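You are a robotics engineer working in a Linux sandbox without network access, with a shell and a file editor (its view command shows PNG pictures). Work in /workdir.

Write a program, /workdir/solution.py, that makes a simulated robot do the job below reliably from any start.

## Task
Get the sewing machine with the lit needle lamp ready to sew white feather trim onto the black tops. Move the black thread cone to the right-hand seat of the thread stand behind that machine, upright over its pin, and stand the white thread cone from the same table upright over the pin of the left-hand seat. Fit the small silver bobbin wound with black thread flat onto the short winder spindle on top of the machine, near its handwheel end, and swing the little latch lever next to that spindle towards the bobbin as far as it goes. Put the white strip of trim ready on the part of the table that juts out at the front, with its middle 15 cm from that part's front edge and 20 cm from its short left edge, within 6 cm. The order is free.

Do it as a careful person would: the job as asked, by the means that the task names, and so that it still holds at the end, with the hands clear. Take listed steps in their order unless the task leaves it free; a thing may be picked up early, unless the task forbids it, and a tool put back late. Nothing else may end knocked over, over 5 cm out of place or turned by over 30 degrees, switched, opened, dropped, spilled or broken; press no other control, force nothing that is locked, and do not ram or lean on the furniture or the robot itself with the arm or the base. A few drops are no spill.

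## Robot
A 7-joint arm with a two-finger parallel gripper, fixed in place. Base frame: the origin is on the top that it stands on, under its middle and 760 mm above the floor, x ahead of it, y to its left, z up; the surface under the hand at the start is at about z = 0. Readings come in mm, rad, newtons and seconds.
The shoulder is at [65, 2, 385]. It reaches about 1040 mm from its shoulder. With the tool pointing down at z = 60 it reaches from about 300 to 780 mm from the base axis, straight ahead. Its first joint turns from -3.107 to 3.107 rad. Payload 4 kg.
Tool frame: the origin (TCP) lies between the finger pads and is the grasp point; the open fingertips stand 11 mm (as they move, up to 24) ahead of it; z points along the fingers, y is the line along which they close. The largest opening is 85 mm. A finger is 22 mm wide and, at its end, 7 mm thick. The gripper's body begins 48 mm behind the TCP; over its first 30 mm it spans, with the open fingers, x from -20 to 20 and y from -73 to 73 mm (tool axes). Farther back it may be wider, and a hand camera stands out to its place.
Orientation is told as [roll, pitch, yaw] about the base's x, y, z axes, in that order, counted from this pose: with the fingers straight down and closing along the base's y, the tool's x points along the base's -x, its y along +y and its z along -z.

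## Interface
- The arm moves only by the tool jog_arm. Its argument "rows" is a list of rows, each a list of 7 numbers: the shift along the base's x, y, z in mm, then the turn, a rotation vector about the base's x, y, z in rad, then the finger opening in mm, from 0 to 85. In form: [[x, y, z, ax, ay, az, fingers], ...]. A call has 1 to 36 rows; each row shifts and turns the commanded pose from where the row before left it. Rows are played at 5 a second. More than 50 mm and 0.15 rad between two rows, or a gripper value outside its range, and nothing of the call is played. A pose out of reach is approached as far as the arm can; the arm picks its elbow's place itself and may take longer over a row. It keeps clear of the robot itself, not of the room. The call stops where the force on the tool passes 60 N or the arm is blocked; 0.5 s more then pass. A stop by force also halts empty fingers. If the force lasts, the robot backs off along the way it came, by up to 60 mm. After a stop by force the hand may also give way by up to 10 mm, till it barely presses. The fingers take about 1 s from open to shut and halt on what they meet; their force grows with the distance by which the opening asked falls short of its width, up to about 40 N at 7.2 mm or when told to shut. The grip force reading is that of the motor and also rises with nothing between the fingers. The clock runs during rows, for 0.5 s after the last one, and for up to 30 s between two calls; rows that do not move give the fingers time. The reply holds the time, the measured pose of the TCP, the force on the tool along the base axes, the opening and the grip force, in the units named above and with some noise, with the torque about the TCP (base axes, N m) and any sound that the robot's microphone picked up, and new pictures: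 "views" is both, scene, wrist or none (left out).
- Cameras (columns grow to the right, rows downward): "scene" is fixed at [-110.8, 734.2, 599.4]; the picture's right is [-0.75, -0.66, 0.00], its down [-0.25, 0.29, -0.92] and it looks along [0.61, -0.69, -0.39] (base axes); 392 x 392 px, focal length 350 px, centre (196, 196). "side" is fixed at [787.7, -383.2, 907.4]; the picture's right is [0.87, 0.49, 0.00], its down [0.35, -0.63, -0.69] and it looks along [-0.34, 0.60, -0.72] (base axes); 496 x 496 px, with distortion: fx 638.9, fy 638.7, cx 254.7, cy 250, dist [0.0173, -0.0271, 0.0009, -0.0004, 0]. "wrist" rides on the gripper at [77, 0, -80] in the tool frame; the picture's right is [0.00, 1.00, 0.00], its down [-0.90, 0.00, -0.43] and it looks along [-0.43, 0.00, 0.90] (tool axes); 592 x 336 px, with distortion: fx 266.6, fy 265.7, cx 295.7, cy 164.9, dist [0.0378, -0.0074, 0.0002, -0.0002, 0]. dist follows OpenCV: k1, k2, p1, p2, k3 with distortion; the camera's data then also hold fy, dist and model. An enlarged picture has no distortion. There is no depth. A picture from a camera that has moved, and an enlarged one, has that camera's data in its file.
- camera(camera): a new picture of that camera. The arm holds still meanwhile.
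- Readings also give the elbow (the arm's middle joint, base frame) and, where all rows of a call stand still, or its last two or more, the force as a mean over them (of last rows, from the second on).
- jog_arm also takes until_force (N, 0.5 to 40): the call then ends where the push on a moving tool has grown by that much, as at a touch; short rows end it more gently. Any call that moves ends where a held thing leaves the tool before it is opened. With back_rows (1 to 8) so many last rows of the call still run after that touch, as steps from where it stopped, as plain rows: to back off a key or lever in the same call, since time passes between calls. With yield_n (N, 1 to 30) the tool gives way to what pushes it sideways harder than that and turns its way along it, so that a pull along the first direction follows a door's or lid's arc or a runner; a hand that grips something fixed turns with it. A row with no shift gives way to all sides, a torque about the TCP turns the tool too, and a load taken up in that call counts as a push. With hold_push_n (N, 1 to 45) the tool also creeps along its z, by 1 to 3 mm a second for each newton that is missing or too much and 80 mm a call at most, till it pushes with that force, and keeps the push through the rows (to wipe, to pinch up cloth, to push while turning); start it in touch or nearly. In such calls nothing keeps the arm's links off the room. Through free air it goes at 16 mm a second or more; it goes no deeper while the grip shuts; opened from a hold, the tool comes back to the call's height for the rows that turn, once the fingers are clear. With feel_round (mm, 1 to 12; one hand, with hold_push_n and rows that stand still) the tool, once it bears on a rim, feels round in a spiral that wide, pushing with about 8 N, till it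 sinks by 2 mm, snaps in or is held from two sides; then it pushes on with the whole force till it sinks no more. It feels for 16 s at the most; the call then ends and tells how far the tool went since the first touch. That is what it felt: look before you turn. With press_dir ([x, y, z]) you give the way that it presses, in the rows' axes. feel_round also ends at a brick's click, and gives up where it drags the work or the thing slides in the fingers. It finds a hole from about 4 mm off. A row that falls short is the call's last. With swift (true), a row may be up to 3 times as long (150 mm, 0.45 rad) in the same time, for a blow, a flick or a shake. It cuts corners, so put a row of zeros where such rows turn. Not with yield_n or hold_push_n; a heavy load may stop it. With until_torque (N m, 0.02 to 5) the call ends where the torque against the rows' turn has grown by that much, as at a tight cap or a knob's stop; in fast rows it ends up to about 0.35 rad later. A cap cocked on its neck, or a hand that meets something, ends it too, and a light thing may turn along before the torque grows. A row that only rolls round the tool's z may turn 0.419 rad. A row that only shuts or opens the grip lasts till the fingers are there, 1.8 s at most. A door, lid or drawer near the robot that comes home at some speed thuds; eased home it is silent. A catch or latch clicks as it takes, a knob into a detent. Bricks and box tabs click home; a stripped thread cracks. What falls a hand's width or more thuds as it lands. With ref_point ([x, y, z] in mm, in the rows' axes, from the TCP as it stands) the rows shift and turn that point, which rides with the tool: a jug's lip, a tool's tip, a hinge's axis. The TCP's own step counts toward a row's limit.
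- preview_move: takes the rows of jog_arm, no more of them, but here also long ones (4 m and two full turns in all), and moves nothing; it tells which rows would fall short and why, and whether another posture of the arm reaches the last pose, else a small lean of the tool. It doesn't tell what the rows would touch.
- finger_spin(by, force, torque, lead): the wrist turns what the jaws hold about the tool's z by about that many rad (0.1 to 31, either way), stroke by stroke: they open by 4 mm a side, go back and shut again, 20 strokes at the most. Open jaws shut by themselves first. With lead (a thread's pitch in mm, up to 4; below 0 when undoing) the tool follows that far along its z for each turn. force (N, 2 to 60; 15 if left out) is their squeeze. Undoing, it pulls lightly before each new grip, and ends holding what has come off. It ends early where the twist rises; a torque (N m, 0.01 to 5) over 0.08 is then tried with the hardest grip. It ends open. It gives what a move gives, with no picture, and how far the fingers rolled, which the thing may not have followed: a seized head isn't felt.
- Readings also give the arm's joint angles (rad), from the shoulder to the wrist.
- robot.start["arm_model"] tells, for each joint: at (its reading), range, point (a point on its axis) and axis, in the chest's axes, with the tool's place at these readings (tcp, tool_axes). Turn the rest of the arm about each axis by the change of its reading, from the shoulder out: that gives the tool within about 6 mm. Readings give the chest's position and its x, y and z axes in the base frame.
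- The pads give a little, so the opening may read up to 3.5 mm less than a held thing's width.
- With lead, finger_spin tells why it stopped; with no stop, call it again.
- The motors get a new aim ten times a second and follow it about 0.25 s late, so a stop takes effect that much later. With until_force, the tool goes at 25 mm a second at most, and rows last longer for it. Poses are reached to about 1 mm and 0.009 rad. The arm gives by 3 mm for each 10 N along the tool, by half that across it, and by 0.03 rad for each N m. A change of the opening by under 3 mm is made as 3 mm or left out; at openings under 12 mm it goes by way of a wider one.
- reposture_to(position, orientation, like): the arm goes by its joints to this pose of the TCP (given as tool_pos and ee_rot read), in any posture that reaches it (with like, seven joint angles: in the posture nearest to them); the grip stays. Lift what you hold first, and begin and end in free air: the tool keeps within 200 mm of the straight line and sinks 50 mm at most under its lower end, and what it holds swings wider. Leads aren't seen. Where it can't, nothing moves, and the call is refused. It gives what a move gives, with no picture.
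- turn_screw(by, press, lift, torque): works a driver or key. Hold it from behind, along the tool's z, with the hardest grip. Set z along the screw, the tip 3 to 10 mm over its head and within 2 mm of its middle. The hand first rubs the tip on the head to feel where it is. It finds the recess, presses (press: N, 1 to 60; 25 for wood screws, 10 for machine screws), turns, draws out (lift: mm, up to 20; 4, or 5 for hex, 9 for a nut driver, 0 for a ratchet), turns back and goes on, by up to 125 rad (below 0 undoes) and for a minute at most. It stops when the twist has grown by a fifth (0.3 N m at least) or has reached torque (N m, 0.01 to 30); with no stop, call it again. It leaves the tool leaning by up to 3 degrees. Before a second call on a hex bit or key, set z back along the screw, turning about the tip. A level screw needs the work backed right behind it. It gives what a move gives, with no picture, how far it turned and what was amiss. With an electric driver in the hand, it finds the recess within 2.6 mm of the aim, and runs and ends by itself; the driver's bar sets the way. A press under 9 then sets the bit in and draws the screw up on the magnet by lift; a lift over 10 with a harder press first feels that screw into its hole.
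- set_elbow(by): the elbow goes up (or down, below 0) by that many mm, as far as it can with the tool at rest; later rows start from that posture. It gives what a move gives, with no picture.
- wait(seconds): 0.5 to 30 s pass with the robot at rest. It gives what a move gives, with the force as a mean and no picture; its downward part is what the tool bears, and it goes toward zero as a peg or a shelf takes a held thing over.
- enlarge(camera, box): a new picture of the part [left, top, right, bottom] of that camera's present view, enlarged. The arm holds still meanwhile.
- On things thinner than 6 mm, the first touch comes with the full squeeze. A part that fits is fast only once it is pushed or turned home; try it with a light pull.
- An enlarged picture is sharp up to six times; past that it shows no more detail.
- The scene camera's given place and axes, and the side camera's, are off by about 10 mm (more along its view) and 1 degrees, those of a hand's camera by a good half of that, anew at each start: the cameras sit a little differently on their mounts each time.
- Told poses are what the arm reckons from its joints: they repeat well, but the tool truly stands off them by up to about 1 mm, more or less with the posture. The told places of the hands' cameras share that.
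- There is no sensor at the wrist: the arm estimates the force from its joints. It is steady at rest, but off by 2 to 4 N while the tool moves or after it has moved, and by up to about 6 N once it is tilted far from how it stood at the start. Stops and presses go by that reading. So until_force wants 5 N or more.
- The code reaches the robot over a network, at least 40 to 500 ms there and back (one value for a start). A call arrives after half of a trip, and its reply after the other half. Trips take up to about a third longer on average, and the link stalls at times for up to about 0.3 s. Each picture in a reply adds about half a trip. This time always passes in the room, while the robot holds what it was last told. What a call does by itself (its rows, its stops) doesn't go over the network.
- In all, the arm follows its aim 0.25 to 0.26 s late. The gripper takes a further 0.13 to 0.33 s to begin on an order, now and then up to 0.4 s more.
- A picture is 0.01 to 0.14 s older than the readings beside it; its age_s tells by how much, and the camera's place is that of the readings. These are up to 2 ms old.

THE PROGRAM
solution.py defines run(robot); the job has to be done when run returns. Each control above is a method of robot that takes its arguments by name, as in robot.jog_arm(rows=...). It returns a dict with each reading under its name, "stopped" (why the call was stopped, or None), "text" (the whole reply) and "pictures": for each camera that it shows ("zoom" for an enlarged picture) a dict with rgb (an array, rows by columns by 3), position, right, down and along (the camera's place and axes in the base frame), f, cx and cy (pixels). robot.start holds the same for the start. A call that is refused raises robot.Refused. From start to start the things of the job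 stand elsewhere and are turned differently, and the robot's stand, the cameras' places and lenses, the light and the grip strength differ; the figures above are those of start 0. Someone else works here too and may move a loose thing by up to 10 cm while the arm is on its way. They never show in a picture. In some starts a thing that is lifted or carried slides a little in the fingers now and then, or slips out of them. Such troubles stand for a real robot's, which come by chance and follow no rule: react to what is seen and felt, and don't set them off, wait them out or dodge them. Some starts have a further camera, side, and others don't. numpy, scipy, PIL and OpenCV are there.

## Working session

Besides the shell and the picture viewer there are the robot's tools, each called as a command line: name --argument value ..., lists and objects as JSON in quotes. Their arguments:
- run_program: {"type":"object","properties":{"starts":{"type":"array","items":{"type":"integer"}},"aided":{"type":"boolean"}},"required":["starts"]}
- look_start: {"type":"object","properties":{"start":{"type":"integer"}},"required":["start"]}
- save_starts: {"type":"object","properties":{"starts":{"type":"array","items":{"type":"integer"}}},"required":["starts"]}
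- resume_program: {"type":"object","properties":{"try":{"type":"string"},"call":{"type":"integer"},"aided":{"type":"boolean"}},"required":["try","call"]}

Start 0 reads:
clock: 0.0
tool_pos: [375.0, 30.3, 576.9]
ee_rot: [0.0, -0.002, 0.0]
ft_force: [0.0, 0.0, 0.0]
wrist_torque: [0.0, 0.0, 0.0]
gripper_width: 85.1
grasp_force: 0.1
joint angles: [2.046, -0.449, 1.232, 1.307, 0.459, 1.953, 2.478]
elbow: [149.9, -152.8, 766.0]
chest position: [-0.1, -0.1, 384.8]
chest axes: [[1.0, 0.0002, 0.0], [-0.0002, 1.0, 0.0], [0.0, 0.0, 1.0]]
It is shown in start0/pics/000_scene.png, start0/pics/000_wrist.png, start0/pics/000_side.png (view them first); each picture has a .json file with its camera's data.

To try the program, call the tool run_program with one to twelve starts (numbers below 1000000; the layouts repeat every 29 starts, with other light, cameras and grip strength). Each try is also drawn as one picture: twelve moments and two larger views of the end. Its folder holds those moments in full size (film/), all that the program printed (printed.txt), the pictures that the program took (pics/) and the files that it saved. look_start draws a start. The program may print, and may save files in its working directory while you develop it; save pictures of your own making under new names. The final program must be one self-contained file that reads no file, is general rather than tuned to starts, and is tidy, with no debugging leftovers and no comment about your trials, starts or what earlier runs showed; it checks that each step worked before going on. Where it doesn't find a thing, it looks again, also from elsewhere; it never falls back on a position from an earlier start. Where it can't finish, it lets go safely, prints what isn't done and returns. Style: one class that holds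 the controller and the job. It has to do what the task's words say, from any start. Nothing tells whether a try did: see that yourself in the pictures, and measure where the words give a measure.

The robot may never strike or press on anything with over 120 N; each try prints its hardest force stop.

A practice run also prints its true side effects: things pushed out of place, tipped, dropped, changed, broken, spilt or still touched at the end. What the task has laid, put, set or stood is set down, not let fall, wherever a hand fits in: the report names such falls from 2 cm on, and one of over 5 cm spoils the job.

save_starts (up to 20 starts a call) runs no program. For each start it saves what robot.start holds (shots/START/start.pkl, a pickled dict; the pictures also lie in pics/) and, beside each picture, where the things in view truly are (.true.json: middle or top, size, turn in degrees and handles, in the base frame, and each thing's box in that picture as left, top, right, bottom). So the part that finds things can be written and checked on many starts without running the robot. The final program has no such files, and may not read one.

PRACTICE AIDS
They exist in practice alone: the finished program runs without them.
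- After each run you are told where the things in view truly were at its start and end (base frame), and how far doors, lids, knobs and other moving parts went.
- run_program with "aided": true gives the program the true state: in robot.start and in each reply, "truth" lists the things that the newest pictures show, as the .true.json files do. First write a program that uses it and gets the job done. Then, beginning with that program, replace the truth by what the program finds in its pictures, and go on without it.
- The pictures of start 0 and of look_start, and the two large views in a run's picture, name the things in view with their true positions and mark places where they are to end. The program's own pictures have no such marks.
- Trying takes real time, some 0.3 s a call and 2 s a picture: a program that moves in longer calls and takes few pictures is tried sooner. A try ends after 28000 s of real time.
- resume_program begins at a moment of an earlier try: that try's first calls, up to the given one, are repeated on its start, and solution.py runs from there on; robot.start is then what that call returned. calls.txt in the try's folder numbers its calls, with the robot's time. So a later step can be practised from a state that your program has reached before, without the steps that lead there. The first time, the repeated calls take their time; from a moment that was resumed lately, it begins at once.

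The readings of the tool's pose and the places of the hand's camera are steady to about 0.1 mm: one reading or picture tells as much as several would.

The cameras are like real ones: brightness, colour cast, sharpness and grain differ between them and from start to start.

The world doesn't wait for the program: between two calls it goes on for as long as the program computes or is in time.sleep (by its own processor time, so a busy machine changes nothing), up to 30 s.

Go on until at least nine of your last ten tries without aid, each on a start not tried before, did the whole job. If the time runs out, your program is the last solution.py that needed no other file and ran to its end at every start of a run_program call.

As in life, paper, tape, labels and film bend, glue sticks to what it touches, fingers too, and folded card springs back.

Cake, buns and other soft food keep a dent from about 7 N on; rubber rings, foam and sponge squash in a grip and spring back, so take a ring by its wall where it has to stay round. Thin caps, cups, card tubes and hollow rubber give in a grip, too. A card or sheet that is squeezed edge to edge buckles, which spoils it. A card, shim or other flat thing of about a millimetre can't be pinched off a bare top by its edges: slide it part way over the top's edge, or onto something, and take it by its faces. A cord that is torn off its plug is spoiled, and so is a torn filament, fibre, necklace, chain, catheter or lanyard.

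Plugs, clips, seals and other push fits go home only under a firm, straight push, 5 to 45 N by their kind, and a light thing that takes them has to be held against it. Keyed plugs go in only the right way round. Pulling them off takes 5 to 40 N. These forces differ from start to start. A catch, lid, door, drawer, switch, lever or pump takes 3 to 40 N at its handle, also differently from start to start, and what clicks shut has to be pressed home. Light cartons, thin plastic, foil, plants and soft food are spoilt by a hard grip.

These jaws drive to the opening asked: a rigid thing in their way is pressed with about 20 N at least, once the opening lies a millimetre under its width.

```bash
cd /workdir; ls -laR . | head -50; cat start0/pics/*.json; nproc; free -g; python3 -c "import cv2, numpy, scipy, sys; print(cv2.__version__, numpy.__version__, scipy.__version__, sys.version)"
```

```text
.:
total 16
drwxr-xr-x  4 agent agent 4096 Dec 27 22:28 .
drwxr-xr-x 22 root  root  4096 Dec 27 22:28 ..
drwxr-xr-x  2 agent agent 4096 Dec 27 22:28 pics
drwxr-xr-x  3 agent agent 4096 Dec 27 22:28 start0

./pics:
total 8
drwxr-xr-x 2 agent agent 4096 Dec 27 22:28 .
drwxr-xr-x 4 agent agent 4096 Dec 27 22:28 ..

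./start0:
total 12
drwxr-xr-x 3 agent agent 4096 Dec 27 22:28 .
drwxr-xr-x 4 agent agent 4096 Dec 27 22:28 ..
drwxr-xr-x 2 agent agent 4096 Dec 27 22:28 pics

./start0/pics:
total 844
drwxr-xr-x 2 agent agent   4096 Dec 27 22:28 .
drwxr-xr-x 3 agent agent   4096 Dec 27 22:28 ..
-rw-r--r-- 1 agent agent    195 Jan  1  1970 000_scene.json
-rw-r--r-- 1 agent agent 245775 Jan  1  1970 000_scene.png
-rw-r--r-- 1 agent agent    274 Jan  1  1970 000_side.json
-rw-r--r-- 1 agent agent 325185 Jan  1  1970 000_side.png
-rw-r--r-- 1 agent agent    267 Jan  1  1970 000_wrist.json
-rw-r--r-- 1 agent agent 264123 Jan  1  1970 000_wrist.png
{"position": [-110.8, 734.2, 599.4], "right": [-0.7538, -0.6571, 0.0], "down": [-0.2544, 0.2919, -0.922], "along": [0.6058, -0.695, -0.3872], "f": 350.4, "cx": 196.0, "cy": 196.0, "age_s": 0.046}{"position": [787.7, -383.2, 907.4], "right": [0.8715, 0.4904, 0.0], "down": [0.3541, -0.6293, -0.6918], "along": [-0.3393, 0.6029, -0.7221], "f": 638.9, "cx": 254.7, "cy": 250.0, "fy": 638.7, "dist": [0.0173, -0.0271, 0.0009, -0.0004, 0], "model": "radial", "age_s": 0.039}{"position": [298.6, 29.5, 657.7], "right": [-0.0005, 1.0, 0.0], "down": [0.9022, 0.0004, 0.4314], "along": [0.4314, 0.0003, -0.9022], "f": 266.6, "cx": 295.7, "cy": 164.9, "fy": 265.7, "dist": [0.0378, -0.0074, 0.0002, -0.0002, 0], "model": "radial", "age_s": 0.045}2
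               total        used        free      shared  buff/cache   available
Mem:               3           0           3           0           0           3
Swap:              0           0           0
4.12.0 2.3.5 1.16.1 3.13.15 (main, Aug  5 2026, 12:25:43) [GCC 15.3.0]
```

View /workdir/start0/pics/000_scene.png

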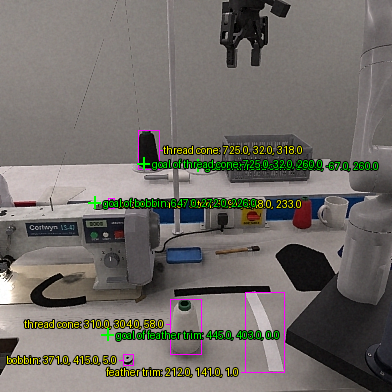

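View /workdir/start0/pics/000_wrist.png

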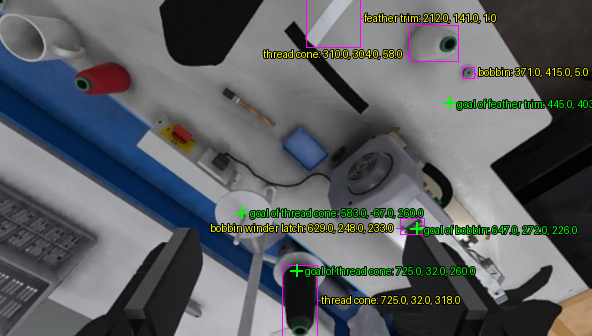

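View /workdir/start0/pics/000_side.png

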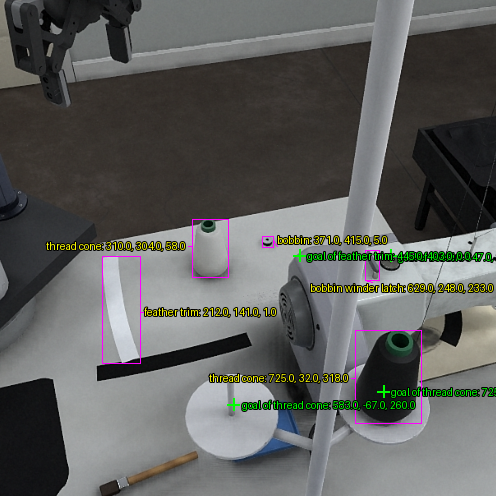

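save_starts --starts '[0,1,2,3,4,5,6,7,8,9,10,11,12,13,14,15,16,17,18,19]'

```text
shots/0: start.pkl, pics/000_scene.true.json, pics/000_wrist.true.json, pics/000_side.true.json
shots/1: start.pkl, pics/000_scene.true.json, pics/000_wrist.true.json, pics/000_side.true.json
shots/2: start.pkl, pics/000_scene.true.json, pics/000_wrist.true.json, pics/000_side.true.json
shots/3: start.pkl, pics/000_scene.true.json, pics/000_wrist.true.json, pics/000_side.true.json
shots/4: start.pkl, pics/000_scene.true.json, pics/000_wrist.true.json, pics/000_side.true.json
shots/5: start.pkl, pics/000_scene.true.json, pics/000_wrist.true.json, pics/000_side.true.json
shots/6: start.pkl, pics/000_scene.true.json, pics/000_wrist.true.json, pics/000_side.true.json
shots/7: start.pkl, pics/000_scene.true.json, pics/000_wrist.true.json, pics/000_side.true.json
shots/8: start.pkl, pics/000_scene.true.json, pics/000_wrist.true.json, pics/000_side.true.json
shots/9: start.pkl, pics/000_scene.true.json, pics/000_wrist.true.json, pics/000_side.true.json
shots/10: start.pkl, pics/000_scene.true.json, pics/000_wrist.true.json, pics/000_side.true.json
shots/11: start.pkl, pics/000_scene.true.json, pics/000_wrist.true.json, pics/000_side.true.json
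shots/12: start.pkl, pics/000_scene.true.json, pics/000_wrist.true.json, pics/000_side.true.json
shots/13: start.pkl, pics/000_scene.true.json, pics/000_wrist.true.json, pics/000_side.true.json
shots/14: start.pkl, pics/000_scene.true.json, pics/000_wrist.true.json, pics/000_side.true.json
shots/15: start.pkl, pics/000_scene.true.json, pics/000_wrist.true.json, pics/000_side.true.json
shots/16: start.pkl, pics/000_scene.true.json, pics/000_wrist.true.json, pics/000_side.true.json
shots/17: start.pkl, pics/000_scene.true.json, pics/000_wrist.true.json, pics/000_side.true.json
shots/18: start.pkl, pics/000_scene.true.json, pics/000_wrist.true.json, pics/000_side.true.json
shots/19: start.pkl, pics/000_scene.true.json, pics/000_wrist.true.json, pics/000_side.true.json
```

look_start --start 1

```text
clock: 0.0
tool_pos: [376.4, 11.1, 550.9]
ee_rot: [0.0, -0.001, 0.0]
ft_force: [0.0, 0.0, 0.0]
wrist_torque: [0.0, 0.0, 0.0]
gripper_width: 85.2
grasp_force: 0.0
joint angles: [1.984, -0.51, 1.182, 1.405, 0.499, 1.902, 2.463]
elbow: [149.1, -180.1, 754.8]
chest position: [-0.1, 0.0, 384.7]
chest axes: [[1.0, 0.0002, 0.0], [-0.0002, 1.0, 0.0], [0.0, 0.0, 1.0]]
pictures: runs/002_start1/pics/000_scene.png, runs/002_start1/pics/000_wrist.png, runs/002_start1/pics/000_side.png
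```

```bash
cd /workdir; ls -R shots/0; cat shots/0/pics/*.true.json; python3 -c "
import pickle
s=pickle.load(open('shots/0/start.pkl','rb'))
for k,v in s.items():
    if k=='pictures':
        for c,p in v.items():
            print(c,{a:(b.shape if a=='rgb' else b) for a,b in p.items()})
    else: print(k,repr(v))
"
```

```text
shots/0:
pics
start.pkl

shots/0/pics:
000_scene.json
000_scene.png
000_scene.true.json
000_side.json
000_side.png
000_side.true.json
000_wrist.json
000_wrist.png
000_wrist.true.json
{"time_s": 0.0, "things": [{"name": "thread cone", "centre": [725.0, 32.0, 318.0], "size": [68.0, 68.0, 115.0], "yaw": -135.0, "tilt": 0, "foot_top_z": [260.0, 375.0], "box": [138, 130, 159, 169]}, {"name": "thread stand second seat", "top": [583.0, -67.0, 260.0], "size": [90.0, 90.0], "yaw": -135.0}, {"name": "thread cone", "centre": [310.0, 304.0, 58.0], "size": [68.0, 68.0, 115.0], "yaw": 16.0, "tilt": 0, "foot_top_z": [0.0, 115.0], "box": [170, 299, 201, 354]}, {"name": "thread stand first seat", "top": [725.0, 32.0, 260.0], "size": [90.0, 90.0], "yaw": -135.0}, {"name": "bobbin", "centre": [371.0, 415.0, 5.0], "size": [21.0, 21.0, 9.0], "yaw": -125.0, "tilt": 0, "foot_top_z": [0.0, 9.0], "box": [123, 354, 133, 365]}, {"name": "winder spindle", "top": [647.0, 272.0, 226.0], "size": [24.0, 24.0], "yaw": -135.0}, {"name": "bobbin winder latch", "centre": [629.0, 248.0, 233.0], "handles": [[617.0, 260.0, 235.0]], "moves": "turns", "axis": [0.0, 0.0, -1.0], "pivot": [638.0, 236.0, 230.0], "now": 0.0, "shut_open": [0.0, 26.0], "box": [108, 198, 114, 208]}, {"name": "feather trim", "centre": [212.0, 141.0, 1.0], "corners": [[296.0, 46.0, 2.0], [315.0, 70.0, 1.0], [137.0, 241.0, 1.0], [114.0, 222.0, 1.0]], "top_z": 2.0, "own_corners": [[114.0, 222.0, 1.0], [296.0, 46.0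, 2.0], [315.0, 70.0, 1.0], [137.0, 241.0, 1.0]], "lies_open": 1.0, "box": [245, 292, 284, 372]}, {"name": "sewing table front strip", "top": [134.0, 120.0, 0.0], "size": [1200.0, 250.0], "yaw": -135.0}]}{"time_s": 0.0, "things": [{"name": "thread cone", "centre": [725.0, 32.0, 318.0], "size": [68.0, 68.0, 115.0], "yaw": -135.0, "tilt": 0, "foot_top_z": [260.0, 375.0], "box": [355, 330, 421, 423]}, {"name": "thread stand second seat", "top": [583.0, -67.0, 260.0], "size": [90.0, 90.0], "yaw": -135.0}, {"name": "thread cone", "centre": [310.0, 304.0, 58.0], "size": [68.0, 68.0, 115.0], "yaw": 16.0, "tilt": 0, "foot_top_z": [0.0, 115.0], "box": [192, 219, 228, 277]}, {"name": "thread stand first seat", "top": [725.0, 32.0, 260.0], "size": [90.0, 90.0], "yaw": -135.0}, {"name": "bobbin", "centre": [371.0, 415.0, 5.0], "size": [21.0, 21.0, 9.0], "yaw": -125.0, "tilt": 0, "foot_top_z": [0.0, 9.0], "box": [262, 236, 273, 247]}, {"name": "winder spindle", "top": [647.0, 272.0, 226.0], "size": [24.0, 24.0], "yaw": -135.0}, {"name": "bobbin winder latch", "centre": [629.0, 248.0, 233.0], "handles": [[617.0, 260.0, 235.0]], "moves": "turns", "axis": [0.0, 0.0, -1.0], "pivot": [638.0, 236.0, 230.0], "now": 0.0, "shut_open": [0.0, 26.0], "box": [365, 250, 379, 280]}, {"name": "feather trim", "centre": [212.0, 141.0, 1.0], "corners": [[296.0, 46.0, 2.0], [315.0, 70.0, 1.0], [137.0, 241.0, 1.0], [114.0, 222.0, 1.0]], "top_z": 2.0, "own_corners": [[114.0, 222.0, 1.0], [296.0, 46.0, 2.0], [315.0, 70.0, 1.0], [137.0, 241.0, 1.0]], "lies_open": 1.0, "box": [102, 256, 140, 363]}, {"name": "sewing table front strip", "top": [134.0, 120.0, 0.0], "size": [1200.0, 250.0], "yaw": -135.0}]}{"time_s": 0.0, "things": [{"name": "thread cone", "centre": [725.0, 32.0, 318.0], "size": [68.0, 68.0, 115.0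], "yaw": -135.0, "tilt": 0, "foot_top_z": [260.0, 375.0], "box": [282, 265, 317, 336]}, {"name": "thread stand second seat", "top": [583.0, -67.0, 260.0], "size": [90.0, 90.0], "yaw": -135.0}, {"name": "thread cone", "centre": [310.0, 304.0, 58.0], "size": [68.0, 68.0, 115.0], "yaw": 16.0, "tilt": 0, "foot_top_z": [0.0, 115.0], "box": [409, 25, 458, 61]}, {"name": "thread stand first seat", "top": [725.0, 32.0, 260.0], "size": [90.0, 90.0], "yaw": -135.0}, {"name": "bobbin", "centre": [371.0, 415.0, 5.0], "size": [21.0, 21.0, 9.0], "yaw": -125.0, "tilt": 0, "foot_top_z": [0.0, 9.0], "box": [462, 67, 474, 78]}, {"name": "winder spindle", "top": [647.0, 272.0, 226.0], "size": [24.0, 24.0], "yaw": -135.0}, {"name": "bobbin winder latch", "centre": [629.0, 248.0, 233.0], "handles": [[617.0, 260.0, 235.0]], "moves": "turns", "axis": [0.0, 0.0, -1.0], "pivot": [638.0, 236.0, 230.0], "now": 0.0, "shut_open": [0.0, 26.0], "box": [400, 218, 424, 234]}, {"name": "feather trim", "centre": [212.0, 141.0, 1.0], "corners": [[296.0, 46.0, 2.0], [315.0, 70.0, 1.0], [137.0, 241.0, 1.0], [114.0, 222.0, 1.0]], "top_z": 2.0, "own_corners": [[114.0, 222.0, 1.0], [296.0, 46.0, 2.0], [315.0, 70.0, 1.0], [137.0, 241.0, 1.0]], "lies_open": 1.0, "box": [306, -8, 360, 47]}, {"name": "sewing table front strip", "top": [134.0, 120.0, 0.0], "size": [1200.0, 250.0], "yaw": -135.0}]}stopped None
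text 'clock: 0.0\ntool_pos: [375.0, 30.3, 576.9]\nee_rot: [0.0, -0.002, 0.0]\nft_force: [0.0, 0.0, 0.0]\nwrist_torque: [0.0, 0.0, 0.0]\ngripper_width: 85.1\ngrasp_force: 0.1\njoint angles: [2.046, -0.449, 1.232, 1.307, 0.459, 1.953, 2.478]\nelbow: [149.9, -152.8, 766.0]\nchest position: [-0.1, -0.1, 384.8]\nchest axes: [[1.0, 0.0002, 0.0], [-0.0002, 1.0, 0.0], [0.0, 0.0, 1.0]]'
clock 0.0
tool_pos [375.0, 30.3, 576.9]
ee_rot [0.0, -0.002, 0.0]
ft_force [0.0, 0.0, 0.0]
wrist_torque [0.0, 0.0, 0.0]
gripper_width 85.1
grasp_force 0.1
joint angles [2.046, -0.449, 1.232, 1.307, 0.459, 1.953, 2.478]
elbow [149.9, -152.8, 766.0]
chest position [-0.1, -0.1, 384.8]
chest axes [[1.0, 0.0002, 0.0], [-0.0002, 1.0, 0.0], [0.0, 0.0, 1.0]]
scene {'position': array([-110.8,  734.2,  599.4]), 'right': array([-0.7538, -0.6571,  0.    ]), 'down': array([-0.2544,  0.2919, -0.922 ]), 'along': array([ 0.6058, -0.695 , -0.3872]), 'f': 350.4, 'cx': 196.0, 'cy': 196.0, 'age_s': 0.046, 'rgb': (392, 392, 3)}
wrist {'position': array([298.6,  29.5, 657.7]), 'right': array([-5.e-04,  1.e+00,  0.e+00]), 'down': array([9.022e-01, 4.000e-04, 4.314e-01]), 'along': array([ 4.314e-01,  3.000e-04, -9.022e-01]), 'f': 266.6, 'cx': 295.7, 'cy': 164.9, 'fy': 265.7, 'dist': array([ 0.0378, -0.0074,  0.0002, -0.0002,  0.    ]), 'model': 'radial', 'age_s': 0.045, 'rgb': (336, 592, 3)}
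side {'position': array([ 787.7, -383.2,  907.4]), 'right': array([0.8715, 0.4904, 0.    ]), 'down': array([ 0.3541, -0.6293, -0.6918]), 'along': array([-0.3393,  0.6029, -0.7221]), 'f': 638.9, 'cx': 254.7, 'cy': 250.0, 'fy': 638.7, 'dist': array([ 0.0173, -0.0271,  0.0009, -0.0004,  0.    ]), 'model': 'radial', 'age_s': 0.039, 'rgb': (496, 496, 3)}
arm_model {'at': [2.045, -0.44942, 1.2329, 1.30708, 0.4592, 1.95285, 2.47784], 'range': [[-3.05433, 3.05433], [-2.19911, 2.19911], [-3.05433, 3.05433], [0.03491, 2.53073], [-3.05433, 3.05433], [-2.04204, 2.04204], [-3.05433, 3.05433]], 'point': [[60.0, 0.0, -128.3], [64.8, 2.5, 0.0], [112.2, -75.9, 189.5], [149.6, -153.4, 381.6], [297.5, -30.4, 462.2], [374.7, 30.3, 501.8], [374.9, 30.4, 334.3]], 'axis': [[0.0, 0.0, 1.0], [-0.8896, -0.4567, 0.0], [-0.1984, 0.3865, -0.9007], [-0.683, 0.6046, 0.4099], [-0.7304, -0.5716, -0.3738], [-0.6159, 0.7878, -0.0013], [-0.0017, 0.0004, 1.0]], 'slides': [False, False, False, False, False, False, False], 'tcp': [375.1, 30.3, 192.3], 'tool_axes': [[-1.0, 0.0001, -0.0017], [0.0001, 1.0, -0.0004], [0.0017, -0.0004, -1.0]]}
```

save_starts --starts '[20,21,22,23,24,25,26,27,28,29,30,31,32,33,34,35,36,37,38,39]'

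```text
shots/20: start.pkl, pics/000_scene.true.json, pics/000_wrist.true.json, pics/000_side.true.json
shots/21: start.pkl, pics/000_scene.true.json, pics/000_wrist.true.json, pics/000_side.true.json
shots/22: start.pkl, pics/000_scene.true.json, pics/000_wrist.true.json, pics/000_side.true.json
shots/23: start.pkl, pics/000_scene.true.json, pics/000_wrist.true.json, pics/000_side.true.json
shots/24: start.pkl, pics/000_scene.true.json, pics/000_wrist.true.json, pics/000_side.true.json
shots/25: start.pkl, pics/000_scene.true.json, pics/000_wrist.true.json, pics/000_side.true.json
shots/26: start.pkl, pics/000_scene.true.json, pics/000_wrist.true.json, pics/000_side.true.json
shots/27: start.pkl, pics/000_scene.true.json, pics/000_wrist.true.json, pics/000_side.true.json
shots/28: start.pkl, pics/000_scene.true.json, pics/000_wrist.true.json, pics/000_side.true.json
shots/29: start.pkl, pics/000_scene.true.json, pics/000_wrist.true.json, pics/000_side.true.json
shots/30: start.pkl, pics/000_scene.true.json, pics/000_wrist.true.json, pics/000_side.true.json
shots/31: start.pkl, pics/000_scene.true.json, pics/000_wrist.true.json, pics/000_side.true.json
shots/32: start.pkl, pics/000_scene.true.json, pics/000_wrist.true.json, pics/000_side.true.json
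shots/33: start.pkl, pics/000_scene.true.json, pics/000_wrist.true.json, pics/000_side.true.json
shots/34: start.pkl, pics/000_scene.true.json, pics/000_wrist.true.json, pics/000_side.true.json
shots/35: start.pkl, pics/000_scene.true.json, pics/000_wrist.true.json, pics/000_side.true.json
shots/36: start.pkl, pics/000_scene.true.json, pics/000_wrist.true.json, pics/000_side.true.json
shots/37: start.pkl, pics/000_scene.true.json, pics/000_wrist.true.json, pics/000_side.true.json
shots/38: start.pkl, pics/000_scene.true.json, pics/000_wrist.true.json, pics/000_side.true.json
shots/39: start.pkl, pics/000_scene.true.json, pics/000_wrist.true.json, pics/000_side.true.json
```

```bash
cd /workdir; mkdir -p dev; cat > dev/tr.py <<'E'
import json,glob,pickle,numpy as np
def truth(s):
    out={}
    for f in sorted(glob.glob(f'/workdir/shots/{s}/pics/*.true.json')):
        for t in json.load(open(f))['things']:
            n=t['name']
            if n=='thread cone': n='black' if t['centre'][2]>200 else 'white'
            out.setdefault(n,t)
    return out
def start(s): return pickle.load(open(f'/workdir/shots/{s}/start.pkl','rb'))
if __name__=='__main__':
    for s in range(40):
        T=truth(s); S=start(s)
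        g=lambda n,k: T.get(n,{}).get(k)
        print(s,'tool',S['tool_pos'],S['ee_rot'],'scene',S['scene']['position'],round(S['scene']['f']),S['scene']['rgb'].shape,'side',S.get('side',{}).get('position'), 'wr',S['wrist']['f'],S['wrist']['rgb'].shape)
        print('   blk',g('black','centre'),'s1',g('thread stand first seat','top'),'s2',g('thread stand second seat','top'),'yaw',g('thread stand first seat','yaw'),'sp',g('winder spindle','top'),'piv',g('bobbin winder latch','pivot'),g('bobbin winder latch','shut_open'))
        print('   wh',g('white','centre'),g('white','size'),'bob',g('bobbin','centre'),g('bobbin','size'),'trim',g('feather trim','centre'),'strip',g('sewing table front strip','top'),g('sewing table front strip','size'), set(T)-{'black','white','thread stand first seat','thread stand second seat','winder spindle','bobbin winder latch','bobbin','feather trim','sewing table front strip'})
E
python3 dev/tr.py
```

```text
Traceback (most recent call last):
  File "/workdir/dev/tr.py", line 15, in <module>
    print(s,'tool',S['tool_pos'],S['ee_rot'],'scene',S['scene']['position'],round(S['scene']['f']),S['scene']['rgb'].shape,'side',S.get('side',{}).get('position'), 'wr',S['wrist']['f'],S['wrist']['rgb'].shape)
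                                                     ~^^^^^^^^^
KeyError: 'scene'
```

```bash
cd /workdir; cat > dev/mont.py <<'E'
import sys,cv2,numpy as np
from tr import *
def mont(ims,cols,name,scale=1):
    h=max(i.shape[0] for i in ims); w=max(i.shape[1] for i in ims)
    rows=(len(ims)+cols-1)//cols
    M=np.zeros((rows*h,cols*w,3),np.uint8)
    for k,i in enumerate(ims):
        M[k//cols*h:k//cols*h+i.shape[0],k%cols*w:k%cols*w+i.shape[1]]=i
    if scale!=1: M=cv2.resize(M,None,fx=scale,fy=scale,interpolation=cv2.INTER_CUBIC)
    cv2.imwrite(name,M[...,::-1])
if __name__=='__main__':
    for cam,cols,n in(('scene',4,12),('wrist',3,12),('side',4,12)):
        for b in range(0,36,n):
            ims=[]
            for s in range(b,b+n):
                im=start(s)[cam]['rgb'].copy(); cv2.putText(im,str(s),(5,20),0,0.7,(255,255,0),2); ims.append(im)
            mont(ims,cols,f'/workdir/dev/m_{cam}_{b}.png')
E
cd dev; python3 mont.py
```

```text
Traceback (most recent call last):
  File "/workdir/dev/mont.py", line 16, in <module>
    im=start(s)[cam]['rgb'].copy(); cv2.putText(im,str(s),(5,20),0,0.7,(255,255,0),2); ims.append(im)
       ~~~~~~~~^^^^^
KeyError: 'scene'
```

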